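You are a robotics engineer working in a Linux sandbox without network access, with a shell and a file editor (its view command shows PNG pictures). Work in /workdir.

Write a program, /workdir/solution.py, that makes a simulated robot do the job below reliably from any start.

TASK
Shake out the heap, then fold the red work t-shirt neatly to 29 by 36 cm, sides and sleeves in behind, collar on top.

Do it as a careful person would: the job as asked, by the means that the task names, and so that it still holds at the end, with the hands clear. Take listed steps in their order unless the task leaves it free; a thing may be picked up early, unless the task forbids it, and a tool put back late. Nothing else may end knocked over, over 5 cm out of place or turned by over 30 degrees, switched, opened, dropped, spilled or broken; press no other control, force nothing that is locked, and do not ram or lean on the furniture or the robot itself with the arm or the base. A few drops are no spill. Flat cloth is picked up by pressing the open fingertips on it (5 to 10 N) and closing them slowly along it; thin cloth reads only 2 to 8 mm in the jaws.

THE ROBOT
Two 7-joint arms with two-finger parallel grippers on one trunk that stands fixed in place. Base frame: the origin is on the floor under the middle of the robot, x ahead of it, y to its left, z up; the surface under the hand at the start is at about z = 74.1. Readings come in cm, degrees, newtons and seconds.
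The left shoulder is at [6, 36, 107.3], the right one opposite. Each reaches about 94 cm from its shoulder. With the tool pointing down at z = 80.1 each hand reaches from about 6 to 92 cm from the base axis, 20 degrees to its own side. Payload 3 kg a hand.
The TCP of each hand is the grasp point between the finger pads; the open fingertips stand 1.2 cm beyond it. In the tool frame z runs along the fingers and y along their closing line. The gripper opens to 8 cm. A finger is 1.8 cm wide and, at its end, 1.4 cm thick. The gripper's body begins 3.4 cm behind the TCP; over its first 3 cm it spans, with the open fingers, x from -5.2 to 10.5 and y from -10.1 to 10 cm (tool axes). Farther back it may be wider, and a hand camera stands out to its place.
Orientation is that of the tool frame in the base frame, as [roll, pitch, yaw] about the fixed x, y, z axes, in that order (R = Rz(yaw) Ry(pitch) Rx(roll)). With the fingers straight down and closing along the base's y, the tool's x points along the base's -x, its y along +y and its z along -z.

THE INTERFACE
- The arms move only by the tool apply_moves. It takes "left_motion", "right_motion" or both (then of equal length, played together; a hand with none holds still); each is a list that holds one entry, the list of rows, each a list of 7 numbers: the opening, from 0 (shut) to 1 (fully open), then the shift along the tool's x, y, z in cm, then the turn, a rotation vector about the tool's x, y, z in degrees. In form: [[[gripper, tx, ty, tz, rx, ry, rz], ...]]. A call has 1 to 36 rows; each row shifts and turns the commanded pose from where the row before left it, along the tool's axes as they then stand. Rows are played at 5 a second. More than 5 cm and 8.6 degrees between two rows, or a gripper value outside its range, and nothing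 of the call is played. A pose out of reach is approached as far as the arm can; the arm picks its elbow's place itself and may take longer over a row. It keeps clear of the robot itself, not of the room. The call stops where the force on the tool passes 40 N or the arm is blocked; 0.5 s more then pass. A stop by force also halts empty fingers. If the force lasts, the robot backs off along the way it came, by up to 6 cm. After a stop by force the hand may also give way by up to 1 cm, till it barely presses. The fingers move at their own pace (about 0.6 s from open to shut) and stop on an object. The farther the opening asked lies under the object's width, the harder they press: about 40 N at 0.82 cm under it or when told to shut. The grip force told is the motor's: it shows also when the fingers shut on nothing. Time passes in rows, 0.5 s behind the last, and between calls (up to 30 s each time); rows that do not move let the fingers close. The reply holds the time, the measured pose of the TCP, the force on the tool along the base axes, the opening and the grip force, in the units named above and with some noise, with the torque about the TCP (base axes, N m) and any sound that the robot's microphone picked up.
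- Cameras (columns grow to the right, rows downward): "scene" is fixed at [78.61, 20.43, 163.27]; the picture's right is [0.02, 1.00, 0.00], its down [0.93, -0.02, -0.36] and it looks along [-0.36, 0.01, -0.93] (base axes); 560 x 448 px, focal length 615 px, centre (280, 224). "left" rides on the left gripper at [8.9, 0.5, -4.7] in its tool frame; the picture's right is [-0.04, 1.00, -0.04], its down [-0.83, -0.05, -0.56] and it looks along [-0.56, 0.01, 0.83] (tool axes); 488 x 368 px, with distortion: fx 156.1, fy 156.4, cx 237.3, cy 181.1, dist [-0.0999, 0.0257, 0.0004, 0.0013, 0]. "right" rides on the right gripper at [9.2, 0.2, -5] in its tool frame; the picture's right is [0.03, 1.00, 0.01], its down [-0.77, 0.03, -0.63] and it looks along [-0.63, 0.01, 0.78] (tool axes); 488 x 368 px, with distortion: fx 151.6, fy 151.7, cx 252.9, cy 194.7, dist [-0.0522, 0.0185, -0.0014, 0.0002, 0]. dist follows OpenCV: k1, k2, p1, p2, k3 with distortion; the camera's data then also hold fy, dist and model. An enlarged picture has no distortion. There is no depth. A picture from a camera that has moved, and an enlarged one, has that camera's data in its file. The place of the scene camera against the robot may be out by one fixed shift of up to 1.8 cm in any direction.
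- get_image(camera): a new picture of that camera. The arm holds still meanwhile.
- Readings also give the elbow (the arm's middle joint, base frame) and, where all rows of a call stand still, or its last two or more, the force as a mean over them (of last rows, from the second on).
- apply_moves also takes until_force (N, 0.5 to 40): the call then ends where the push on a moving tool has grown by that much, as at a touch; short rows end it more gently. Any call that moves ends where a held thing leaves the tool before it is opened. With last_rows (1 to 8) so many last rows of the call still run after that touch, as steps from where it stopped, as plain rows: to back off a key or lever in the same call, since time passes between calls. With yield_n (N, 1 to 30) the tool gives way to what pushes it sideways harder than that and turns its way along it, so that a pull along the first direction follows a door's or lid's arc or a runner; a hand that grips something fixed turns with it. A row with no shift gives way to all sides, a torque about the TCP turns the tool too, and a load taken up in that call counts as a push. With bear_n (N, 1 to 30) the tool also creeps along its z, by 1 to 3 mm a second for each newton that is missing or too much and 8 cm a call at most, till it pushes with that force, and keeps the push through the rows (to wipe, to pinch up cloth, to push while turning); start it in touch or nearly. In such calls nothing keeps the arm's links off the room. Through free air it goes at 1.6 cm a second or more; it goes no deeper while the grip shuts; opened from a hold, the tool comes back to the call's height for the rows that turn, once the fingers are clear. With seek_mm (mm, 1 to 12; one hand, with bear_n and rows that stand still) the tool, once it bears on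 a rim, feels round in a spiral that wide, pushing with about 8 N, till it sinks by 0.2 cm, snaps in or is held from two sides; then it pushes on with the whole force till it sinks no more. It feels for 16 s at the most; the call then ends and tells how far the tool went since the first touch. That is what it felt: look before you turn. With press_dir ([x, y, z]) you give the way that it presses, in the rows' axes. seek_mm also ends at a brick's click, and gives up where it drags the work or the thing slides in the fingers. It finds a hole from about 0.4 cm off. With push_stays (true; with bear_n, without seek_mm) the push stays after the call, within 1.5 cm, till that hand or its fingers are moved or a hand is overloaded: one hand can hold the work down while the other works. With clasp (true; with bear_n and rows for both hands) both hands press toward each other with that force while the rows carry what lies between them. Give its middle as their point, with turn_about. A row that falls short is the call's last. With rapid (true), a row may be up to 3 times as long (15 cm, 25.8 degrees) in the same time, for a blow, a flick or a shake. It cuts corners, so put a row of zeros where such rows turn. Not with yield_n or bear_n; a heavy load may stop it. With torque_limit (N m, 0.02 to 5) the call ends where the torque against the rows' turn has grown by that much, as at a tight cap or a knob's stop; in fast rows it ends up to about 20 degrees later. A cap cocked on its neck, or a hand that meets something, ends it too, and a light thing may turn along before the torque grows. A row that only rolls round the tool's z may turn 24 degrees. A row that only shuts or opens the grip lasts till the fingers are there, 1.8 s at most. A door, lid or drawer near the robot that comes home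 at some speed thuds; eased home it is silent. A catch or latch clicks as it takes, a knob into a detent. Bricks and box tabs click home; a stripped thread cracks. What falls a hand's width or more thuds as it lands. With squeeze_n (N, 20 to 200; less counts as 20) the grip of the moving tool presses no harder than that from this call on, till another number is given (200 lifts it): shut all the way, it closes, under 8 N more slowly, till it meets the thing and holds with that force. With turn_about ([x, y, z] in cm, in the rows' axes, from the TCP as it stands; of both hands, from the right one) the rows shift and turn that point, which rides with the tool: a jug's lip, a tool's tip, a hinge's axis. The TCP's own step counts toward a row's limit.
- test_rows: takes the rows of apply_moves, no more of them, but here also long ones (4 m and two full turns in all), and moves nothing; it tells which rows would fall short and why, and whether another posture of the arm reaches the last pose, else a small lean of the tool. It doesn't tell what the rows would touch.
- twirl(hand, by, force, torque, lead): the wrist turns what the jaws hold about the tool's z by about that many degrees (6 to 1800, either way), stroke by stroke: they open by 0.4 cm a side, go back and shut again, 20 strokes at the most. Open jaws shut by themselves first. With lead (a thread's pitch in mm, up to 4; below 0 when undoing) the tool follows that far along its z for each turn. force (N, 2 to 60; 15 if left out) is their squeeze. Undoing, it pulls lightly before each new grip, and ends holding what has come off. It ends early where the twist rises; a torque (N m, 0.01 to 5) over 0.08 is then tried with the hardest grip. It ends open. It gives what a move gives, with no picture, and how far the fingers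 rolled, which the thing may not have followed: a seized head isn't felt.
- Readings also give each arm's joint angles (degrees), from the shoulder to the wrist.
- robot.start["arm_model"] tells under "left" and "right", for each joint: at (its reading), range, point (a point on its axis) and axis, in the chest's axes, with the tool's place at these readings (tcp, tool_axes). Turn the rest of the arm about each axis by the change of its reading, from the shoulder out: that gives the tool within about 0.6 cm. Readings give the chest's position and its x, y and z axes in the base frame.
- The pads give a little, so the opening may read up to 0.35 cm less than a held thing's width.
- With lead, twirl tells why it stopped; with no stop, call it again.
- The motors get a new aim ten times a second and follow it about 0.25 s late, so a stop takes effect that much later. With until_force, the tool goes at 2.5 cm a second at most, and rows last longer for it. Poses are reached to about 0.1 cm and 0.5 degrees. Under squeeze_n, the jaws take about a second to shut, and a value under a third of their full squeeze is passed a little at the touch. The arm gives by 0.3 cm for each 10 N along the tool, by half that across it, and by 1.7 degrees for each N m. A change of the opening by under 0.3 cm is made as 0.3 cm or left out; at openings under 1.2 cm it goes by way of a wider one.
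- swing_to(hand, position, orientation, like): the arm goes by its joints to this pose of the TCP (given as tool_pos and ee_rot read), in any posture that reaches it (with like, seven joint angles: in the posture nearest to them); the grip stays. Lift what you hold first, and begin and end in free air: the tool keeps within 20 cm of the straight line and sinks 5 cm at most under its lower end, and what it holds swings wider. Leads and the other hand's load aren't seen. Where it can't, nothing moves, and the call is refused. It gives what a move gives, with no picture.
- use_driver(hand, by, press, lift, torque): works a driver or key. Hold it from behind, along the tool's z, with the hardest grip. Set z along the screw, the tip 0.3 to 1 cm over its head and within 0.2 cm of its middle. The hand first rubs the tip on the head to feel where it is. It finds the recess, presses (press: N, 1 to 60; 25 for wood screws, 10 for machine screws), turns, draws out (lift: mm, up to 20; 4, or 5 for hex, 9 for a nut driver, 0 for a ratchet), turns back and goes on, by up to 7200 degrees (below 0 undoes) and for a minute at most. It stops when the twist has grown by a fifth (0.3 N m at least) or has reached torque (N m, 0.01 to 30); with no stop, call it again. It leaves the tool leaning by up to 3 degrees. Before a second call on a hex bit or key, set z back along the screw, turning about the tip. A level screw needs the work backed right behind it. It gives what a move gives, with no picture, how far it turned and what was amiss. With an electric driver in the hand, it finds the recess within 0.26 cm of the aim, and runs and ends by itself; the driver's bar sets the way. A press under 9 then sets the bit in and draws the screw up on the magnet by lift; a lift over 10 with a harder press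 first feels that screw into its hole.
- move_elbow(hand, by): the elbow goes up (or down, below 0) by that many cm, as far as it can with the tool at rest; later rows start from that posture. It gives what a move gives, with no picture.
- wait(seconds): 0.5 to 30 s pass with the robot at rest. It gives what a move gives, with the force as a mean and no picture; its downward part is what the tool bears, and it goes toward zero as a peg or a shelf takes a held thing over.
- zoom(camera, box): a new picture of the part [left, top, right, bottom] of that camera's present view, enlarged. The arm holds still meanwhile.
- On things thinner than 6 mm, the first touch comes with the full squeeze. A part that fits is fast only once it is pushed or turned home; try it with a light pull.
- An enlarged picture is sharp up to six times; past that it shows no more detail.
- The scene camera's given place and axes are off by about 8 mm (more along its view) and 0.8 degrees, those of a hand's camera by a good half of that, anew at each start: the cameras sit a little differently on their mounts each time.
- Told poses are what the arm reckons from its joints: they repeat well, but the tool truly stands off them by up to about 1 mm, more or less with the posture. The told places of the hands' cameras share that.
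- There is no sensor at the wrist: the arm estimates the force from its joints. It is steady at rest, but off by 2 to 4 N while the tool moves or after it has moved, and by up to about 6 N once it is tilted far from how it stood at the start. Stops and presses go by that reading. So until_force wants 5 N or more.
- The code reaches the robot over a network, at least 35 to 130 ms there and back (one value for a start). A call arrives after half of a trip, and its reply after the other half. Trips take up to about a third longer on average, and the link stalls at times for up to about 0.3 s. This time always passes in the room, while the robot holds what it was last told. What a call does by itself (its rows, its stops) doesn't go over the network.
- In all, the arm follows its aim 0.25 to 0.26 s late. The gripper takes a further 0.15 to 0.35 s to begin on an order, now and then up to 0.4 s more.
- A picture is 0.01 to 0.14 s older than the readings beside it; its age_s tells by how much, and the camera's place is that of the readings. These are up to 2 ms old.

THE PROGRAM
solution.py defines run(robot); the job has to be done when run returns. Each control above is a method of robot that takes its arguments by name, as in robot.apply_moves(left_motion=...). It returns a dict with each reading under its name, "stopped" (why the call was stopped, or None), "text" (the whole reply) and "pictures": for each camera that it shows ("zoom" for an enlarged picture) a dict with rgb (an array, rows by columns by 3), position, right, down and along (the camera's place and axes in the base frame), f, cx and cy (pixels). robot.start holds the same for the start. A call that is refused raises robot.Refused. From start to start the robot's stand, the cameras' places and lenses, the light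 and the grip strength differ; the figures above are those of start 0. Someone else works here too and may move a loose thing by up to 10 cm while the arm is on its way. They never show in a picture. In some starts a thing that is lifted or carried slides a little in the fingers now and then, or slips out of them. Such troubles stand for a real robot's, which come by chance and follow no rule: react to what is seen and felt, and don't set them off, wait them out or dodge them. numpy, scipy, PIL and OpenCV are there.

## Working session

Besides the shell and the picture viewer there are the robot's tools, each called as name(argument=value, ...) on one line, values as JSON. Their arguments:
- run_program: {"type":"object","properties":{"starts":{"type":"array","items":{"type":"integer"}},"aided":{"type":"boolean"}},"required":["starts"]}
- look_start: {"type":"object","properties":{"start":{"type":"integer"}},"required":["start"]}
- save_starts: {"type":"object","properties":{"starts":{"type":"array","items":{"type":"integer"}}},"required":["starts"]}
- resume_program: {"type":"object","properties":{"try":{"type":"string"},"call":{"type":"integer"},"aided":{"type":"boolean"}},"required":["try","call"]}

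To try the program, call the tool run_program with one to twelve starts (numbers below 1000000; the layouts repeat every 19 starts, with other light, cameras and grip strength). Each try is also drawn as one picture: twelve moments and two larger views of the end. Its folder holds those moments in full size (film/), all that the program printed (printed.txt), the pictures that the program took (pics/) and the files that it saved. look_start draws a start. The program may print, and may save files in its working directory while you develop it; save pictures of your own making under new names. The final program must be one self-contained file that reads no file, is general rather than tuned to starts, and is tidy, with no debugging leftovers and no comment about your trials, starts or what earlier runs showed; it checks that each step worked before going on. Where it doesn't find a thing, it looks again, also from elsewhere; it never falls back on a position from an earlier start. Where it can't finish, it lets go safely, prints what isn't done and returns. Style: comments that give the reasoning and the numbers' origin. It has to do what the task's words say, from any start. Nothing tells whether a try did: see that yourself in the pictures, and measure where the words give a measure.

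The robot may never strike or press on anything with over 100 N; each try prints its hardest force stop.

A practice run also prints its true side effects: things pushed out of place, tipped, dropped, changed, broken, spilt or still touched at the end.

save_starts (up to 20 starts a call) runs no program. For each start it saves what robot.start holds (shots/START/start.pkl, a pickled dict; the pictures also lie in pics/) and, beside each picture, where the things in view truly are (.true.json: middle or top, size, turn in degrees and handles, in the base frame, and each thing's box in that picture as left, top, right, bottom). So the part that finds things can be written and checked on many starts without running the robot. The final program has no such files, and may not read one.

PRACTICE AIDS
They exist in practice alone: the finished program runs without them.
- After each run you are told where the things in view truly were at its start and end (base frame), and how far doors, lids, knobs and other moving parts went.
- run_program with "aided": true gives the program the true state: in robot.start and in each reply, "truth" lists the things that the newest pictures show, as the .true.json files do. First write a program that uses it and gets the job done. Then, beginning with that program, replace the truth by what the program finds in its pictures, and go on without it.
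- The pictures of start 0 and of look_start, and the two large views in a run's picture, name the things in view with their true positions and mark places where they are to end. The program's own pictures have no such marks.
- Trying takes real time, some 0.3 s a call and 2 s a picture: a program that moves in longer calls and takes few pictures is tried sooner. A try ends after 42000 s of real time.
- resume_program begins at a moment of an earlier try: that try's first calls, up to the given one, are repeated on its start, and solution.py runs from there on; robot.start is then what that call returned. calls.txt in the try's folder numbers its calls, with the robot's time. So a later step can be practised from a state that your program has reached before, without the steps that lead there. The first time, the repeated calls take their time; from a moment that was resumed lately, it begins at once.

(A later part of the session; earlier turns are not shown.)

View /workdir/view/a.png

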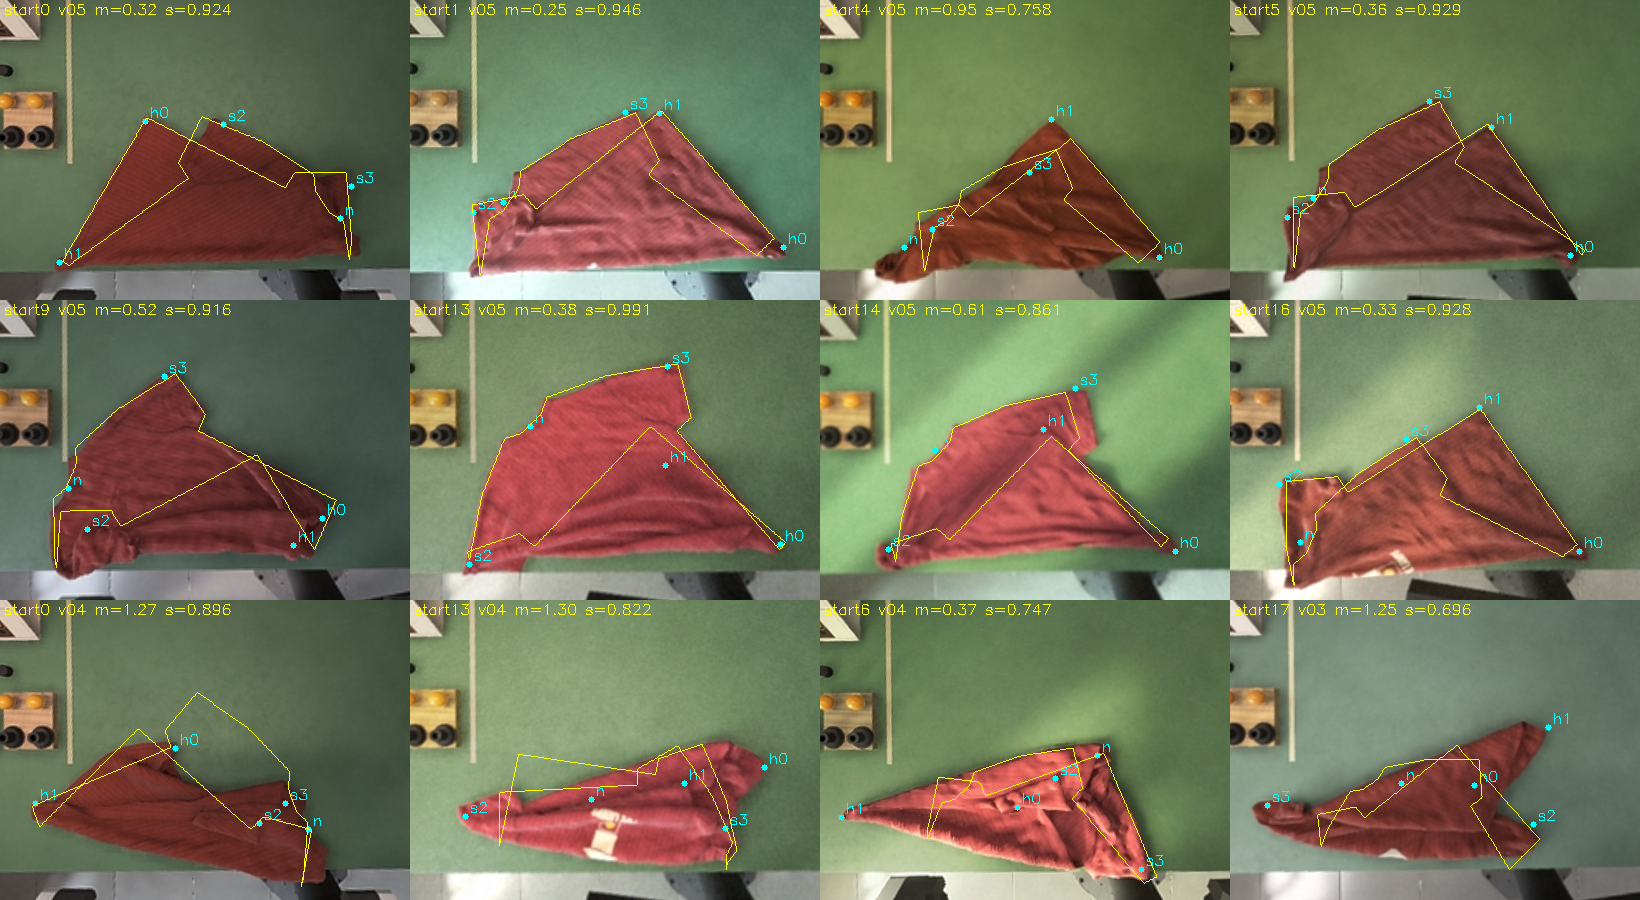

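```bash
cd /workdir && ls -la . src exp tools runs && cat src/a_core.py
```

```text
.:
total 76
drwxr-xr-x 11 agent agent  4096 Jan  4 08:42 .
drwxr-xr-x 22 root  root   4096 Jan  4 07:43 ..
drwxr-xr-x  2 agent agent  4096 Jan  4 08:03 __pycache__
drwxr-xr-x  2 agent agent  4096 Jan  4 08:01 exp
drwxr-xr-x  2 agent agent  4096 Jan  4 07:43 pics
drwxr-xr-x 21 agent agent  4096 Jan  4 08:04 runs
drwxr-xr-x 21 agent agent  4096 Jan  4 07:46 shots
-rw-r--r--  1 agent agent 26625 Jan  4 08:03 solution.py
drwxr-xr-x  2 agent agent  4096 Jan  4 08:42 src
drwxr-xr-x  3 agent agent  4096 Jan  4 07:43 start0
drwxr-xr-x  2 agent agent  4096 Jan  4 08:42 tools
drwxr-xr-x  2 agent agent  4096 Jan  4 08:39 view

exp:
total 28
drwxr-xr-x  2 agent agent 4096 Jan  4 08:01 .
drwxr-xr-x 11 agent agent 4096 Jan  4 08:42 ..
-rw-r--r--  1 agent agent 3723 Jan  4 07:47 base.py
-rw-r--r--  1 agent agent  613 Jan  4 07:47 e1.py
-rw-r--r--  1 agent agent 1270 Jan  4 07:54 e2.py
-rw-r--r--  1 agent agent 5474 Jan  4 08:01 e3.py

runs:
total 84
drwxr-xr-x 21 agent agent 4096 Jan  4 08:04 .
drwxr-xr-x 11 agent agent 4096 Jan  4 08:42 ..
drwxr-xr-x  4 agent agent 4096 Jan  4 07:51 002_start0
drwxr-xr-x  4 agent agent 4096 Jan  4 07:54 003_start10
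drwxr-xr-x  4 agent agent 4096 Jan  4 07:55 003_start11
drwxr-xr-x  4 agent agent 4096 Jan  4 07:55 003_start16
drwxr-xr-x  4 agent agent 4096 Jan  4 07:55 003_start17
drwxr-xr-x  4 agent agent 4096 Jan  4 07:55 003_start4
drwxr-xr-x  4 agent agent 4096 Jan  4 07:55 003_start9
drwxr-xr-x  4 agent agent 4096 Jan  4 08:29 004_start0
drwxr-xr-x  4 agent agent 4096 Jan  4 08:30 004_start1
drwxr-xr-x  4 agent agent 4096 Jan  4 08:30 004_start10
drwxr-xr-x  4 agent agent 4096 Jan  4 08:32 004_start13
drwxr-xr-x  4 agent agent 4096 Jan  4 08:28 004_start14
drwxr-xr-x  4 agent agent 4096 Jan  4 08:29 004_start16
drwxr-xr-x  4 agent agent 4096 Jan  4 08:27 004_start17
drwxr-xr-x  4 agent agent 4096 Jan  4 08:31 004_start2
drwxr-xr-x  4 agent agent 4096 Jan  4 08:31 004_start4
drwxr-xr-x  4 agent agent 4096 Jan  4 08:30 004_start5
drwxr-xr-x  4 agent agent 4096 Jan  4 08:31 004_start6
drwxr-xr-x  4 agent agent 4096 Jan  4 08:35 004_start9

src:
total 40
drwxr-xr-x  2 agent agent  4096 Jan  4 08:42 .
drwxr-xr-x 11 agent agent  4096 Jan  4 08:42 ..
-rw-r--r--  1 agent agent 10513 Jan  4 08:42 a_core.py
-rw-r--r--  1 agent agent  6712 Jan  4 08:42 b_eyes.py
-rw-r--r--  1 agent agent  5326 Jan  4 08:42 c_shirt.py
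-rw-r--r--  1 agent agent  4036 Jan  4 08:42 z_debug.py

tools:
total 24
drwxr-xr-x  2 agent agent 4096 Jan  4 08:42 .
drwxr-xr-x 11 agent agent 4096 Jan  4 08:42 ..
-rw-r--r--  1 agent agent  573 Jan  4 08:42 fits.py
-rw-r--r--  1 agent agent 1529 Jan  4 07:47 geo.py
-rw-r--r--  1 agent agent  830 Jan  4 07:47 mont.py
-rw-r--r--  1 agent agent 1309 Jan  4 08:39 offline.py
import cv2
import numpy as np
from scipy import ndimage, optimize
from scipy.spatial.transform import Rotation

HANDS = ("left", "right")
SHOULDER = {"left": np.array([6.0, 36.0, 107.3]), "right": np.array([6.0, -36.0, 107.3])}
NOMINAL_TOP = 74.1      # told height of the table; the true one is felt at the start
TIP = 1.2               # the fingertips stand this far beyond the TCP
JAW = 8.0               # full opening
PX = 4.0                # pixels per cm in the top views


class GiveUp(Exception):
    """The job can't be carried on; the text says what is not done."""


# ---------------------------------------------------------------- geometry

def turn(axis, degrees):
    return Rotation.from_euler(axis, degrees, degrees=True).as_matrix()


def unit(v):
    return np.asarray(v, float) / max(np.linalg.norm(v), 1e-9)


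def heading(v):
    return float(np.degrees(np.arctan2(v[1], v[0])))


def along(degrees):
    return np.array([np.cos(np.radians(degrees)), np.sin(np.radians(degrees))])


def wrap(degrees, period=360.0):
    return (degrees + period / 2) % period - period / 2


def tool(yaw=0.0, lean=0.0, toward=None):
    """Tool axes: fingers down, closing across the heading `yaw`, the camera behind them,
    and then the fingertips swung out by `lean` toward a heading (`yaw` if none is given)."""
    toward = yaw if toward is None else toward
    return turn("z", toward) @ turn("y", -lean) @ turn("z", yaw - toward) @ np.diag([-1.0, 1.0, -1.0])


class Frame:
    """Axes of the table: origin at the front right corner of its top, x into its depth,
    y along its front edge to the left, z up. All planning is done in these axes."""

    def __init__(self, origin, yaw):
        self.origin, self.axes = np.array(origin, float), turn("z", yaw)

    def to_base(self, p):
        return np.asarray(p, float) @ self.axes.T + self.origin

    def from_base(self, p):
        return (np.asarray(p, float) - self.origin) @ self.axes


# ---------------------------------------------------------------- pictures

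def project(camera, points):
    """Pixels of base-frame points; points that the lens can't show land outside the picture."""
    d = np.asarray(points, float) - camera["position"]
    depth = np.maximum(d @ camera["along"], 1e-3)
    x, y = d @ camera["right"] / depth, d @ camera["down"] / depth
    r2 = np.minimum(x * x + y * y, 9.0)
    k1, k2, p1, p2, k3 = (0,) * 5 if camera.get("dist") is None else camera["dist"]
    radial = 1 + k1 * r2 + k2 * r2 ** 2 + k3 * r2 ** 3
    x, y = (x * radial + 2 * p1 * x * y + p2 * (r2 + 2 * x * x),
            y * radial + p1 * (r2 + 2 * y * y) + 2 * p2 * x * y)
    pixels = np.stack([camera["cx"] + camera["f"] * x - 0.5,
                       camera["cy"] + camera.get("fy", camera["f"]) * y - 0.5], -1)
    pixels[r2 >= 9.0] = -100
    return pixels


def sample(picture, points):
    """The picture's colours at a grid of base-frame points, and which of them it shows."""
    pixels = project(picture, points).astype(np.float32)
    rows, columns = picture["rgb"].shape[:2]
    seen = (pixels >= 0).all(-1) & (pixels[..., 0] <= columns - 1) & (pixels[..., 1] <= rows - 1)
    rgb = cv2.remap(np.ascontiguousarray(picture["rgb"]), pixels[..., 0], pixels[..., 1], cv2.INTER_LINEAR,
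                    borderMode=cv2.BORDER_REPLICATE)
    return rgb, seen


def chroma(rgb):
    """Redness and greenness as log ratios: shade drops out, and a colour cast is a mere offset."""
    log = np.log(cv2.GaussianBlur(rgb.astype(np.float32), (0, 0), 0.8) + 4.0)
    return np.stack([log[..., 0] - log[..., 1], log[..., 1] - (log[..., 0] + log[..., 2]) / 2], -1)


def disc(radius_cm):
    size = 2 * int(round(radius_cm * PX)) + 1
    return cv2.getStructuringElement(cv2.MORPH_ELLIPSE, (size, size))


def morph(mask, operation, radius_cm):
    return cv2.morphologyEx(mask.astype(np.uint8), operation, disc(radius_cm)) > 0


def signed_distance(mask):
    """Distance to the mask's outline in cm: above 0 inside, below 0 outside."""
    return np.where(mask, ndimage.distance_transform_edt(mask) - 0.5, 0.5 - ndimage.distance_transform_edt(~mask)) / PX


def largest(mask, weight=None):
    """The connected part of a mask with the most pixels (or the most weight)."""
    labels, count = ndimage.label(mask)
    if count == 0:
        return mask
    sums = ndimage.sum(mask if weight is None else weight, labels, np.arange(1, count + 1))
    return labels == 1 + np.argmax(sums)


class Grid:
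    """A raster over a plane, PX cells to the cm: rows along the first axis, columns along the second."""

    def __init__(self, low, high):
        self.low = np.array(low, float)
        self.x, self.y = np.meshgrid(*(np.arange(a, b, 1 / PX) for a, b in zip(low, high)), indexing="ij")
        self.shape = self.x.shape

    def level(self, z):
        return np.stack([self.x, self.y, np.full(self.shape, float(z))], -1)

    def points(self, mask):
        return np.argwhere(mask) / PX + self.low

    def at(self, image, points):
        cells = (np.asarray(points, float).reshape(-1, 2) - self.low) * PX
        return ndimage.map_coordinates(image, cells.T, output=float, order=1, mode="nearest")

    def outline(self, mask):
        contours, _ = cv2.findContours(mask.astype(np.uint8), cv2.RETR_EXTERNAL, cv2.CHAIN_APPROX_NONE)
        return max(contours, key=len)[:, 0, ::-1] / PX + self.low

    def fill(self, polygon):
        cells = np.round((np.asarray(polygon) - self.low)[:, ::-1] * PX).astype(np.int32)
        return cv2.fillPoly(np.zeros(self.shape, np.uint8), [cells], 1) > 0


# ---------------------------------------------------------------- arms

class Arms:
    """Moves the hands through poses given in the table's axes."""

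    def __init__(self, robot):
        self.robot, self.state = robot, robot.start
        self.frame = Frame([0, 0, NOMINAL_TOP], 0.0)
        self.opening = {hand: JAW for hand in HANDS}

    def call(self, name, **arguments):
        reply = getattr(self.robot, name)(**arguments)
        self.state = {**self.state, **reply}        # a one-handed call tells of that hand alone
        return reply

    def position(self, hand):
        return self.frame.from_base(self.state[hand + "_tool_pos"])

    def axes(self, hand):
        return self.frame.axes.T @ turn("xyz", self.state[hand + "_ee_rot"])

    def gap(self, hand):
        return self.state[hand + "_finger_gap"]

    def outward(self, hand, point):
        """Heading from the hand's shoulder to a point."""
        return heading(np.asarray(point)[:2] - self.frame.from_base(SHOULDER[hand])[:2])

    def spare_reach(self, hand, point, axes):
        """How many cm the arm has left at a pose. From arm_model: the wrist lies 20.7 cm behind the
        TCP and 8.8 cm to the side, and 71.9 cm from the shoulder when the arm is quite straight."""
        d = np.asarray(point) - 20.7 * axes[:, 2] - self.frame.from_base(SHOULDER[hand])
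        axial = d @ axes[:, 2]
        return 70.0 - np.hypot(axial, np.linalg.norm(d - axial * axes[:, 2]) - 8.8)

    def track(self, waypoints, step):
        """One pose a row for each hand named. A waypoint maps a hand to a dict with any of
        at, axes and opening; it may also set its own step (cm a row) and least number of rows."""
        now = {hand: dict(at=self.position(hand), axes=self.axes(hand), opening=self.opening[hand])
               for hand in HANDS if any(hand in waypoint for waypoint in waypoints)}
        poses = {hand: [] for hand in now}
        for waypoint in waypoints:
            goal = {hand: {**now[hand], **waypoint.get(hand, {})} for hand in now}
            shift = {hand: np.asarray(goal[hand]["at"], float) - now[hand]["at"] for hand in now}
            spin = {hand: Rotation.from_matrix(now[hand]["axes"].T @ goal[hand]["axes"]).as_rotvec() for hand in now}
            # The interface allows 8.6 degrees for each 5 cm of a row: a radian weighs as 34 cm.
            length = max(max(np.linalg.norm(shift[hand]), 34 * np.linalg.norm(spin[hand])) for hand in now)
            count = max(waypoint.get("rows", 1), int(np.ceil(length / waypoint.get("step", step))))
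            for hand in now:
                poses[hand] += [(now[hand]["at"] + shift[hand] * k / count,
                                 now[hand]["axes"] @ Rotation.from_rotvec(spin[hand] * k / count).as_matrix(),
                                 goal[hand]["opening"]) for k in range(1, count + 1)]
            now = goal
        return poses

    def rows(self, hand, poses):
        at, axes, rows = self.position(hand), self.axes(hand), []
        for next_at, next_axes, opening in poses:
            spin = Rotation.from_matrix(axes.T @ next_axes).as_rotvec(degrees=True)
            rows.append(np.round([opening / JAW, *(axes.T @ (next_at - at)), *spin], 4).tolist())
            at, axes = next_at, next_axes
        return rows

    def move(self, *waypoints, step=4.8, **options):
        """Plays the waypoints, 36 rows a call. Returns why it was stopped, or None."""
        poses = self.track(waypoints, step)
        for first in range(0, len(next(iter(poses.values()))), 36):
            rows = {hand: self.rows(hand, poses[hand][first:first + 36]) for hand in poses}
            table = np.concatenate(list(rows.values()))
            rapid = (np.linalg.norm(table[:, 1:4], axis=1).max() > 4.99
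                     or np.linalg.norm(table[:, 4:], axis=1).max() > 8.55)
            reply = self.call("apply_moves", **{hand + "_motion": [rows[hand]] for hand in rows},
                              **options, **({"rapid": True} if rapid else {}))
            for hand in rows:
                self.opening[hand] = rows[hand][-1][0] * JAW
            if reply["stopped"]:
                return reply["stopped"]
        return None

    def swing(self, hand, at, axes):
        """Takes an empty hand to a pose by its joints, into the plain elbow-up posture.
        That also undoes whatever the elbow has drifted to during earlier rows."""
        at, axes = self.frame.to_base(at), self.frame.axes @ axes
        outward = heading(at - SHOULDER[hand])
        sign = -1 if hand == "left" else 1          # the arms are mirror images
        roll = wrap(-sign * (heading(axes[:, 1]) - 90 - outward) + 45) - 45     # its range is -209 to 119
        self.call("swing_to", hand=hand, position=at.tolist(), like=[sign * outward, 0, 0, 110, 0, 60, roll],
                  orientation=Rotation.from_matrix(axes).as_euler("xyz", degrees=True).tolist())
```

```bash
cd /workdir && cat src/b_eyes.py src/c_shirt.py
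```

```text
# ---------------------------------------------------------------- seeing

RED = 0.28      # redness over grey: the shirt has 0.5 to 0.9, the mat -0.15 or less, walls and floor under 0.15


class View:
    """The table from above: its colours, the shirt's outline and the pale print on it."""

    def __init__(self, grid, rgb, cloth, pale):
        self.grid, self.rgb, self.cloth, self.pale = grid, rgb, cloth, pale
        self.points = grid.points(cloth)
        self.area = len(self.points) / PX ** 2
        self.depth = signed_distance(cloth)


class Eyes:
    """The hands' cameras. The fixed camera shows only a part of the table and is often behind an arm."""

    def __init__(self, arms):
        self.arms, self.mount, self.grey = arms, {}, {}
        for hand in HANDS:
            picture = arms.state["pictures"][hand]
            axes = turn("xyz", arms.state[hand + "_ee_rot"])
            self.mount[hand] = {**picture, **{key: np.asarray(picture[key]) @ axes for key in ("right", "down", "along")},
                                "position": (np.asarray(picture["position"]) - arms.state[hand + "_tool_pos"]) @ axes}
            # The white gripper fills the picture's lowest rows: it tells this camera's colour cast.
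            self.grey[hand] = np.median(chroma(picture["rgb"])[-15:, 100:-100], axis=(0, 1))
        self.deep = self.clutter = self.grid = None

    def camera(self, hand):
        """The hand's camera as it stands now, in the base frame."""
        axes, mount = turn("xyz", self.arms.state[hand + "_ee_rot"]), self.mount[hand]
        return {**mount, **{key: axes @ mount[key] for key in ("right", "down", "along")},
                "position": axes @ mount["position"] + self.arms.state[hand + "_tool_pos"]}

    def colours(self, hand, points):
        """Takes an enlarged picture of a grid of points: their colours, chroma over grey, and which are seen."""
        points = self.arms.frame.to_base(points)
        size = np.array(self.mount[hand]["rgb"].shape[1::-1])
        pixels = project({**self.camera(hand), "dist": None}, points[::8, ::8]).reshape(-1, 2)
        pixels = pixels[((pixels >= 0) & (pixels < size)).all(1)]
        box = [*np.maximum(pixels.min(0) - 6, 0), *np.minimum(pixels.max(0) + 6, size)] if len(pixels) > 20 else [0, 0, *size]
        picture = self.arms.call("zoom", camera=hand, box=[int(b) for b in box])["pictures"]["zoom"]
        rgb, seen = sample(picture, points)
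        return rgb, chroma(rgb) - self.grey[hand], seen

    def survey(self):
        """Finds the table's edges and the corner where other things stand, and sets the table's axes.
        Returns False if no heap on a mat is in view."""
        grid = Grid((5, -55), (135, 125))
        _, tint, seen = self.colours("left", grid.level(0))
        heap = largest(morph(seen & (tint[..., 0] > RED), cv2.MORPH_OPEN, 2.0))
        if heap.sum() < 150 * PX ** 2:
            return False
        near = morph(heap, cv2.MORPH_DILATE, 5.0)
        mat = np.median(tint[morph(near, cv2.MORPH_DILATE, 8.0) & ~near], axis=0)
        likeness = np.where(near, 1, np.clip(tint @ mat / (mat @ mat), 0, 1) * seen)
        middle = grid.points(heap).mean(0)

        # Turned the right way, the mat's edges are the sharpest steps in the means of rows and columns.
        local = Grid((-62, -62), (62, 62))
        ticks, band, best = local.x[:, 0], np.abs(local.x[:, 0]) < 22, None
        for yaw in np.arange(-25, 25.1, 0.5):
            axes = turn("z", yaw)[:2, :2]
            steps = []
            for x, y in ((local.x[:, band][:, ::4], local.y[:, band][:, ::4]), (local.x[band][::4].T, local.y[band][::4].T)):
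                profile = grid.at(likeness, np.stack([x, y], -1) @ axes.T + middle).reshape(x.shape).mean(1)
                steps.append(ndimage.gaussian_filter1d(profile, 2.0, order=1))
            edges = [steps[0] * (ticks < 0), steps[1] * (ticks < 0), -steps[0] * (ticks > 0)]
            score = sum(edge.max() for edge in edges)
            if best is None or score > best[0]:
                best = score, yaw, axes, [ticks[edge.argmax()] for edge in edges]
        _, yaw, axes, (front, right, back) = best
        corner = middle + axes @ [front, right]
        self.deep = back - front

        # Whatever else is on the table stands at the back left; keep the front right corner of that area.
        other = (grid.points(morph(seen & (likeness < 0.4), cv2.MORPH_OPEN, 1.0)) - corner) @ axes
        other = other[(other[:, 0] > 5) & (other[:, 0] < self.deep - 5) & (other[:, 1] > 25 - right)]
        self.clutter = other.min(0) if len(other) else np.array([self.deep, 120.0])
        self.arms.frame = Frame([*corner, NOMINAL_TOP], yaw)
        self.grid = Grid((-12, -12), (self.deep + 2, 130))
        return True

    def top_view(self, hand="left", grid=None):
        """What lies on the table, as that hand sees it from where it is."""
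        grid = grid or self.grid
        rgb, tint, seen = self.colours(hand, grid.level(0.5))
        free = seen & (grid.x < self.deep) & ~((grid.x > self.clutter[0] - 2) & (grid.y > self.clutter[1] - 2))
        red = morph(free & (tint[..., 0] > RED), cv2.MORPH_OPEN, 0.3)
        top = free & (grid.x > 1) & (grid.y > 1) & (grid.x < self.deep - 2)
        bare = top & ~morph(red, cv2.MORPH_DILATE, 2.0)
        mat = np.median(tint[bare], axis=0) if bare.any() else np.array([-0.25, 0.2])
        green = tint @ mat / (mat @ mat) > 0.5
        # The print is neither red nor green, and counts as cloth where red lies round it.
        cloth = red | (top & ~green & ndimage.binary_fill_holes(morph(red, cv2.MORPH_CLOSE, 4.0)))
        cloth = largest(morph(cloth, cv2.MORPH_OPEN, 0.5), red)
        cloth |= ndimage.binary_fill_holes(cloth) & ~morph(green, cv2.MORPH_OPEN, 0.8)
        pale = morph(cloth, cv2.MORPH_ERODE, 0.8) & ~red
        if red.any():
            pale &= rgb[..., 1] > 1.4 * np.median(rgb[red][:, 1])
        return View(grid, rgb, cloth, pale)

    def hanging(self, hand, holder):
        """Outline points of what hangs from the other hand, on the upright plane through that hand."""
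        top = self.arms.position(holder)
        sight = unit((top - self.arms.frame.from_base(self.camera(hand)["position"]))[:2])
        across = np.array([-sight[1], sight[0], 0.0])
        grid = Grid((-25, -15), (25, top[2] + 5))
        _, tint, seen = self.colours(hand, [*top[:2], 0] + grid.x[..., None] * across + grid.y[..., None] * [0, 0, 1])
        red = morph(seen & (tint[..., 0] > RED + 0.1), cv2.MORPH_OPEN, 0.5)
        points = grid.points(largest(morph(red, cv2.MORPH_CLOSE, 1.0)))
        return [*top[:2], 0] + points[:, :1] * across + points[:, 1:] * [0, 0, 1]


# ---------------------------------------------------------------- the shirt's shape

# Half the outline of the t-shirt lying flat, in cm across from its middle and up from the hem.
HEM, ARMPIT, CUFF, SLEEVE, NECK = (22.5, 0.0), (25.0, 42.0), (30.0, 42.0), (37.0, 54.0), (7.5, 71.0)
HALF = np.array([HEM, ARMPIT, CUFF, SLEEVE, (22.0, 64.5), NECK, (3.5, 69.0)])
PATTERN = np.concatenate([HALF, HALF[::-1] * [-1, 1]])


def resample(polygon, spacing):
    """Evenly spaced points round a closed polygon."""
    closed = np.concatenate([polygon, polygon[:1]])
    run = np.concatenate([[0], np.cumsum(np.linalg.norm(np.diff(closed, axis=0), axis=1))])
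    stations = np.arange(0, run[-1], spacing)
    return np.stack([np.interp(stations, run, closed[:, k]) for k in (0, 1)], -1)


PATTERN_GRID = Grid((-70, -35), (70, 105))
PATTERN_DEPTH = signed_distance(PATTERN_GRID.fill(PATTERN))
PATTERN_RIM = np.concatenate([PATTERN, resample(PATTERN, 3.0)])


class Layout:
    """The shirt lying flat but for one straight crease that runs roughly along the table's front edge.
    Parameters: the hem's middle (2), the heading from hem to collar, the size,
    the crease's distance from the origin and the heading of its normal, which points to the cloth."""

    def __init__(self, parameters):
        self.parameters = np.asarray(parameters, float)
        x, y, self.heading, self.size, self.offset, normal = parameters
        self.origin, self.normal = np.array([x, y]), along(normal)
        self.axes = np.stack([along(self.heading - 90), along(self.heading)])
        self.misfit = np.inf

    def spread(self, points):
        """Where points of the pattern would lie without the crease."""
        return self.origin + self.size * np.asarray(points, float) @ self.axes

    def to_pattern(self, points):
        return (np.asarray(points, float) - self.origin) @ self.axes.T / self.size

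    def beyond(self, points):
        """Distance of table points from the crease, on the cloth's side."""
        return np.asarray(points) @ self.normal - self.offset

    def mirror(self, points):
        return points - 2 * self.beyond(points)[..., None] * self.normal

    def place(self, points):
        """Where points of the pattern lie."""
        flat = self.spread(points)
        return np.where(self.beyond(flat)[..., None] < 0, self.mirror(flat), flat)

    def other_layer(self):
        """The same layout, told from the part that is folded over."""
        normal = heading(self.normal)
        twin = Layout([*self.mirror(self.origin), 2 * normal + 180 - self.heading, self.size, self.offset, normal])
        twin.misfit = self.misfit
        return twin

    def errors(self, view, outline):
        """How far the seen outline is from the modelled one, and how far the model sticks out of the cloth."""
        inside = np.maximum(*(PATTERN_GRID.at(PATTERN_DEPTH, self.to_pattern(points))
                              for points in (outline, self.mirror(outline))))
        return np.concatenate([np.minimum(inside, self.beyond(outline)),
                               np.minimum(view.grid.at(view.depth, self.place(PATTERN_RIM)), 0)])


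def front_crease(outline):
    """The line along the longest straight stretch of the outline's near side: offset and normal's heading."""
    def support(normal):
        distance = outline @ along(normal)
        return np.sum(distance < np.percentile(distance, 8) + 1.5)
    normal = max(np.arange(-30.0, 31.0), key=support)
    return np.percentile(outline @ along(normal), 15), normal


def fit_layout(view):
    """The layout that best explains the outline: a coarse search over all headings and
    crease positions, and then least squares from the best few."""
    outline = resample(view.grid.outline(view.cloth), 2.0)
    offset, normal = front_crease(outline)
    out, side = along(normal), along(normal + 90)
    middle = (np.max(outline @ side) + np.min(outline @ side)) / 2
    reach = np.max(outline @ out)
    guesses = []
    for angle in range(0, 360, 6):
        corners = Layout([0, 0, angle, 1, 0, 0]).spread(PATTERN)
        # The part that lies farthest from the crease is taken as the unfolded one.
        start = ((reach - np.max(corners @ out)) * out
                 + (middle - (np.max(corners @ side) + np.min(corners @ side)) / 2) * side)
        options = [Layout([*(start + a * out + b * side), angle, 1, offset, normal])
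                   for a in (-2, 0, 2, 5) for b in (-4, -2, 0, 2, 4)]
        costs = [np.minimum(np.abs(option.errors(view, outline)), 4).mean() for option in options]
        guesses.append((min(costs), options[int(np.argmin(costs))].parameters))

    def residuals(parameters):
        # Sizes differ by some percent only: 2 % weighs as much as 1 cm at one point.
        return np.append(Layout(parameters).errors(view, outline), np.full(25, 10 * (parameters[3] - 1)))

    layouts = []
    for _, guess in sorted(guesses, key=lambda guess: guess[0])[:8]:
        layout = Layout(optimize.least_squares(residuals, guess, loss="cauchy", f_scale=0.7,
                                               x_scale=[1, 1, 2, 0.03, 1, 1], max_nfev=40).x)
        layout.misfit = np.minimum(np.abs(layout.errors(view, outline)), 4).mean()
        layouts.append(layout)
    return min(layouts, key=lambda layout: layout.misfit)
```

```bash
cd /workdir && cat exp/e3.py src/z_debug.py tools/offline.py tools/fits.py tools/mont.py
```

```text
class Job:
    def __init__(self, robot):
        self.arms = Arms(robot)
        self.eyes = Eyes(self.arms)

    def watch_pose(self):
        f = self.arms.frame
        return f.from_base([40, -52, 112]), f.axes.T @ tool(80, 62)

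    def look(self):
        self.arms.swing("left", [31, 48, 64], tool(180, 22, 0))
        return self.eyes.top_view()

    def prepare(self):
        a = self.arms
        a.swing("right", *self.watch_pose())
        a.swing("left", [60, 27, 66], tool(180, 22, 0))
        assert self.eyes.survey()
        log("TABLE", a.frame.origin, heading(a.frame.axes[:, 0]), self.eyes.deep, self.eyes.clutter)
        spot = [16, 80]
        a.swing("left", [*spot, 22], tool(0))
        a.move({"left": dict(at=[*spot, 3.5])})
        a.move({"left": dict(at=[*spot, -1.5])}, step=0.3, until_force=6)
        a.frame.origin[2] += a.position("left")[2] - TIP
        log("TOP", a.frame.origin)
        a.move({"left": dict(at=[*spot, 22], opening=0)})
        log("empty gap", a.gap("left"))
        a.move({"left": dict(opening=JAW)})

    def grip_axes(self, hand, point, yaw):
        """Tool axes for a pinch that closes across the heading yaw."""
        out = self.arms.outward(hand, point)
        for lean in (0, 5, 10, 15, 20):
            off = wrap(yaw - out, 180)
            for k in (1, 0.75, 0.5, 0.25, 0):
                axes = tool(out + off * k, lean)
                if self.arms.spare_reach(hand, [*point, TIP], axes) > 0 and (k == 1 or lean == 20):
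                    return axes
        return None

    def pinch(self, grips, opening=6.0, high=22):
        a = self.arms
        for hand, (p, axes) in grips.items():
            a.swing(hand, np.array([*p, TIP]) - axes[:, 2] * 5 + [*(-8 * along(a.outward(hand, p))), high], axes)
        a.move({h: dict(at=np.array([*p, TIP]) - axes[:, 2] * 9, opening=opening) for h, (p, axes) in grips.items()},
               {h: dict(at=np.array([*p, TIP]) - axes[:, 2] * 0.9) for h, (p, axes) in grips.items()})
        a.move({**{h: {} for h in grips}, "rows": 3},
               *({h: dict(opening=o) for h in grips} for o in np.linspace(opening, 0, 5)[1:]), bear_n=7)

    def tip(self, view, direction, inset=2.5):
        s = view.points @ direction
        end = view.points[s > s.max() - 0.5].mean(0)
        end = view.points[np.argmax(s - 0.01 * np.linalg.norm(view.points - end, axis=1))]
        near = view.points[np.linalg.norm(view.points - end, axis=1) < 6]
        inward = unit(near.mean(0) - end)
        return end + inset * inward, heading(inward)

    def hang_and_lay(self, keep):
        a = self.arms
        sh = a.frame.from_base(SHOULDER["left"])
        x = 19.0
        y = max(sh[1] - np.sqrt(57 ** 2 - (x - sh[0]) ** 2), 16)
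        out = a.outward("left", [x, y])
        p = a.position("left")
        top = np.array([x, y, 98.0])
        mid = np.array([*(p[:2] * 0.4 + top[:2] * 0.6), 40])
        a.move({"left": dict(at=p + [0, 0, 4])}, {"left": dict(at=mid, axes=tool(out, 25)), "step": 10},
               {"left": dict(at=top, axes=tool(out, 85)), "step": 10})
        a.move(*[{"left": dict(at=top + [0, 0, dz])} for dz in (-14, -14, 0, 0, -14, -14, 0, 0)], step=14.5)
        pts = self.eyes.hanging("right", "left")
        low = pts[np.argmin(pts[:, 2])] if len(pts) else np.array([0, 0, 0])
        L = min(top[2] - low[2], 98)
        log("  HANG top", top, "low", low, "L", round(L, 1))
        run = min(L - 4, 108 - y)
        end = np.array([16, y + run + 2, max(L - run, 5)])
        a.move({"left": dict(at=[x, y, L], axes=tool(out, np.interp(L, [40, 98], [25, 85])))},
               {"left": dict(at=end, axes=tool(0, 0))}, step=7)
        if not keep:
            a.move({"left": dict(at=end + [0, 1, 0], opening=JAW), "rows": 3}, {"left": dict(at=end + [0, 8, 18])}, step=8)
        return L


def run(robot):
    job = Job(robot); a = job.arms
    job.prepare()
    view = job.look()
    c = view.points.mean(0)
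    best = None
    for ang in range(0, 360, 10):
        p, yaw = job.tip(view, along(ang))
        axes = job.grip_axes("left", p, yaw)
        if axes is None: continue
        score = -np.sum(np.linalg.norm(view.points - p, axis=1) < 9)
        if best is None or score > best[0]: best = score, p, axes
    _, p, axes = best
    for k in range(3):
        mark(view, [p])
        job.pinch({"left": (p, axes)})
        L = job.hang_and_lay(False)
        view = job.look()
        p, yaw = job.tip(view, np.array([0, -1.0]))
        axes = job.grip_axes("left", p, yaw)
    q, yaw2 = job.tip(view, np.array([0, 1.0]))
    mark(view, [p, q])
    job.pinch({"left": (q, job.grip_axes("left", q, yaw2)), "right": (p, job.grip_axes("right", p, yaw))})
    D = np.linalg.norm(p - q)
    log("D", D)
    yl = 90.0
    def both(x, z, lean): return {"left": dict(at=[x, yl, z], axes=tool(-30, lean, 0)), "right": dict(at=[x, yl - D, z], axes=tool(30, lean, 0))}
    a.move({h: dict(at=a.position(h) + [0, 0, 4]) for h in HANDS}, {**both(25, 70, 40), "step": 8})
    a.move(*[both(25, 70 + dz, 40) for dz in (-14, -14, 0, 0, -14, -14, 0, 0)], step=14.5)
    a.call("get_image", camera="left"); a.call("get_image", camera="right")
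    a.move(both(45, 55, 45), both(45, 35, 30), both(6, 4, 0), step=7)
    a.move({**{h: dict(at=a.position(h) + [-1, 0, 0], opening=JAW) for h in HANDS}, "rows": 3}, {h: dict(at=a.position(h) + [-4, 0, 20]) for h in HANDS}, step=8)
    a.swing("right", *job.watch_pose())
    job.look()


# ================================================================ DEBUG (development only)
import time as _time, pickle as _pickle, traceback as _tb
_T0 = _time.time(); _LOG = None; _N = [0]; _TRUTH = [None]; _V = [0]; _ARMS = [None]
def log(*a):
    global _LOG
    if _LOG is None: _LOG = open("log.txt", "w")
    with np.printoptions(precision=1, suppress=True, linewidth=200):
        print(*a, file=_LOG, flush=True)
def _r(v): return np.round(np.asarray(v, float), 1).tolist()
_call = Arms.call
def _dcall(self, name, **kw):
    _ARMS[0] = self
    who = "/".join(f.name for f in _tb.extract_stack()[-6:-1] if not f.name.startswith(("_", "<")) and f.name not in ("run", "move", "colours"))
    try:
        rep = _call(self, name, **kw)
    except Exception as e:
        log("REFUSED", name, who, e); raise
    _N[0] += 1
    s = self.state
    opts = {k: v for k, v in kw.items() if not k.endswith("motion") and k not in ("position", "orientation", "like")}
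    n = [len(v[0]) for k, v in kw.items() if k.endswith("motion")]
    log(f"[{_N[0]}] {name} {who} {n} {opts} t={s['t']:.1f} real={_time.time()-_T0:.0f}", ("STOP " + rep["stopped"]) if rep.get("stopped") else "")
    extra = [l for l in rep["text"].split("\n") if not l.startswith(("t:", "left_", "right_", "chest", "left joints", "right joints", "stopped", "stops so far", "taken"))]
    if extra and name != "zoom": log("     TEXT", extra)
    if name in ("apply_moves", "swing_to", "wait"):
        for h in HANDS:
            if h + "_motion" in kw or kw.get("hand") == h:
                log("     ", h[0], _r(self.position(h)), "F", s[h + "_ft_force"], "gap", s[h + "_finger_gap"], "q", [int(q) for q in s[h + "_joint angles"]])
    for t in rep.get("truth", []) or []:
        if "shirt" in t["name"]:
            d = dict(c=_r(self.frame.from_base(t["own_corners"])), neck=_r(self.frame.from_base(t["neck"])), open=t["lies_open"], top=float(round(t["top_z"] - self.frame.origin[2], 1)),
                     **{k: v for k, v in t.items() if k not in ("own_corners", "neck", "lies_open", "top_z", "name", "box", "centre", "corners")})
            if d != _TRUTH[0]: log("      T", d)
            _TRUTH[0] = d
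    return rep
Arms.call = _dcall
_tv = Eyes.top_view
def _dtv(self, *a, **k):
    v = _tv(self, *a, **k); _V[0] += 1; v.name = f"v{_V[0]:02d}_c{_N[0]}"
    log("  VIEW", v.name, "area", round(v.area), "pale", round(v.pale.sum() / PX ** 2, 1))
    _pickle.dump(dict(low=v.grid.low, shape=v.grid.shape, rgb=cv2.imencode(".png", v.rgb)[1], cloth=np.packbits(v.cloth), pale=np.packbits(v.pale), truth=_TRUTH[0],
                      origin=self.arms.frame.origin, axes=self.arms.frame.axes, deep=self.deep, clutter=self.clutter, grey=self.grey), open(v.name + ".pkl", "wb"))
    v.im = v.rgb[..., ::-1].copy()
    cs, _ = cv2.findContours(v.cloth.astype(np.uint8), cv2.RETR_LIST, cv2.CHAIN_APPROX_NONE)
    cv2.drawContours(v.im, cs, -1, (0, 255, 255), 1)
    v.im = np.ascontiguousarray(v.im[::-1, ::-1])
    if _TRUTH[0]:
        for p, l in zip(_TRUTH[0]["c"] + [_TRUTH[0]["neck"]], ["h0", "h1", "s2", "s3", "n"]): mark(v, [p[:2]], (255, 255, 255), l)
    mark(v, [[self.deep, 0], [0, 0], [0, 130]], (255, 128, 0), line=True)
    mark(v, [[self.deep, self.clutter[1]], self.clutter, [self.clutter[0], 130]], (255, 128, 0), line=True)
    return v
Eyes.top_view = _dtv
def mark(v, pts, col=(255, 0, 255), label=None, line=False):
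    if not hasattr(v, "im"): return
    px = [(int(v.grid.shape[1] - 1 - (p[1] - v.grid.low[1]) * PX), int(v.grid.shape[0] - 1 - (p[0] - v.grid.low[0]) * PX)) for p in pts]
    if line: cv2.polylines(v.im, [np.array(px, np.int32)], False, col, 1)
    else:
        for p in px: cv2.circle(v.im, p, 3, col, -1)
    if label: cv2.putText(v.im, label, (px[0][0] + 4, px[0][1] - 4), 0, 0.5, col, 1)
    cv2.imwrite(v.name + ".jpg", v.im)
_run = run
def run(robot):
    try:
        _run(robot)
    except Exception:
        log(_tb.format_exc()); print(_tb.format_exc()[-400:])
    print("real", round(_time.time() - _T0))
import sys, glob, pickle, os
sys.path.insert(0,'/workdir/tools')
from geo import loadpic
from mont import mont
def load_src(*names):
    g={'log':print,'mark':lambda *a,**k:None}
    exec(compile("".join(open('/workdir/'+n).read() for n in names),'src','exec'),g); return g
import numpy as np, cv2
def load_view(g, f):
    d=pickle.load(open(f,'rb')); sh=d['shape']; grid=g['Grid'](d['low'], d['low']+(np.array(sh)-0.5)/g['PX'])
    un=lambda b: np.unpackbits(b)[:sh[0]*sh[1]].reshape(sh)>0
    v=g['View'](grid,cv2.imdecode(d['rgb'],1),un(d['cloth']),un(d['pale'])); v.d=d; v.truth=d['truth']; v.file=f
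    return v
def canvas(v,boost=False):
    im=v.rgb[...,::-1].copy()
    if boost:
        r=v.rgb[...,0].astype('f4'); m=np.median(r[v.cloth])
        im[v.cloth]=np.clip(128+(r[v.cloth]/m-1)*350,0,255)[:,None]
    return np.ascontiguousarray(im[::-1,::-1])
def px(v,pts): 
    pts=np.asarray(pts,float).reshape(-1,np.shape(pts)[-1])
    return np.round(np.c_[v.grid.shape[1]-1-(pts[:,1]-v.grid.low[1])*4, v.grid.shape[0]-1-(pts[:,0]-v.grid.low[0])*4]).astype(np.int32)
def draw_truth(v,im):
    if v.truth:
        for p,l in zip(px(v,v.truth['c']+[v.truth['neck']]),['h0','h1','s2','s3','n']):
            cv2.circle(im,tuple(p),3,(255,255,0),-1); cv2.putText(im,l,(p[0]+4,p[1]-4),0,.5,(255,255,0),1)
import sys,time; sys.path.insert(0,'/workdir/tools')
from offline import *
g=load_src('src/a_core.py','src/b_eyes.py','src/c_shirt.py')
ims=[];labs=[]
for f in sys.argv[2:]:
    v=load_view(g,f); t=time.time(); L=g['fit_layout'](v); im=canvas(v); draw_truth(v,im)
    cv2.polylines(im,[px(v,L.place(g['resample'](g['PATTERN'],0.5)))],True,(0,255,255),1)
    ims.append(im[-320:-20,90:500]); labs.append(f"{f.split('/')[-2][4:]} {f.split('/')[-1][:3]} m={L.misfit:.2f} s={L.size:.3f}")
print(time.time()-t)
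cv2.imwrite('/workdir/view/a.png',mont(ims,int(sys.argv[1]),labs))
import sys, cv2, numpy as np
def mont(ims, cols, labels=None, scale=1.0):
    ims=[cv2.resize(i,None,fx=scale,fy=scale,interpolation=cv2.INTER_AREA if scale<1 else cv2.INTER_CUBIC) if scale!=1 else i for i in ims]
    h=max(i.shape[0] for i in ims); w=max(i.shape[1] for i in ims)
    rows=(len(ims)+cols-1)//cols
    out=np.zeros((rows*h,cols*w,3),np.uint8)
    for k,i in enumerate(ims):
        if i.ndim==2: i=cv2.cvtColor(i,cv2.COLOR_GRAY2BGR)
        r,c=divmod(k,cols)
        out[r*h:r*h+i.shape[0],c*w:c*w+i.shape[1]]=i
        if labels: cv2.putText(out,str(labels[k]),(c*w+3,r*h+14),0,0.5,(0,255,255),1)
    return out
if __name__=='__main__':
    out,cols,scale=sys.argv[1],int(sys.argv[2]),float(sys.argv[3])
    fs=sys.argv[4:]
    cv2.imwrite(out,mont([cv2.imread(f) for f in fs],cols,[f[-28:] for f in fs],scale))
```

```bash
cd /workdir && ls runs/004_start0 && python tools/fits.py 3 $(for s in 0 1 4 5 9 13 14 16; do ls runs/004_start$s/v05*.pkl; done) && cat shots/0/pics/*scene*.true.json | head -120
```

```text
calls.txt
film
film.png
log.txt
pics
printed.txt
solution.py
v01_c10.jpg
v01_c10.pkl
v02_c20.jpg
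v02_c20.pkl
v03_c30.jpg
v03_c30.pkl
v04_c40.jpg
v04_c40.pkl
v05_c53.jpg
v05_c53.pkl
0.2019643783569336
{"time_s": 0.0, "things": [{"name": "red work t-shirt", "centre": [66.4, 26.1, 77.9], "corners": [[48.2, 29.7, 74.9], [59.1, 14.1, 74.3], [76.2, 19.7, 75.1], [73.8, 36.4, 80.8]], "top_z": 86.5, "own_corners": [[67.4, 33.2, 74.3], [67.1, 23.2, 74.3], [48.3, 28.9, 74.2], [73.8, 30.1, 74.2]], "lies_open": 0.14, "neck": [60.5, 19.2, 74.3], "box": [234, 231, 408, 448]}]}
```

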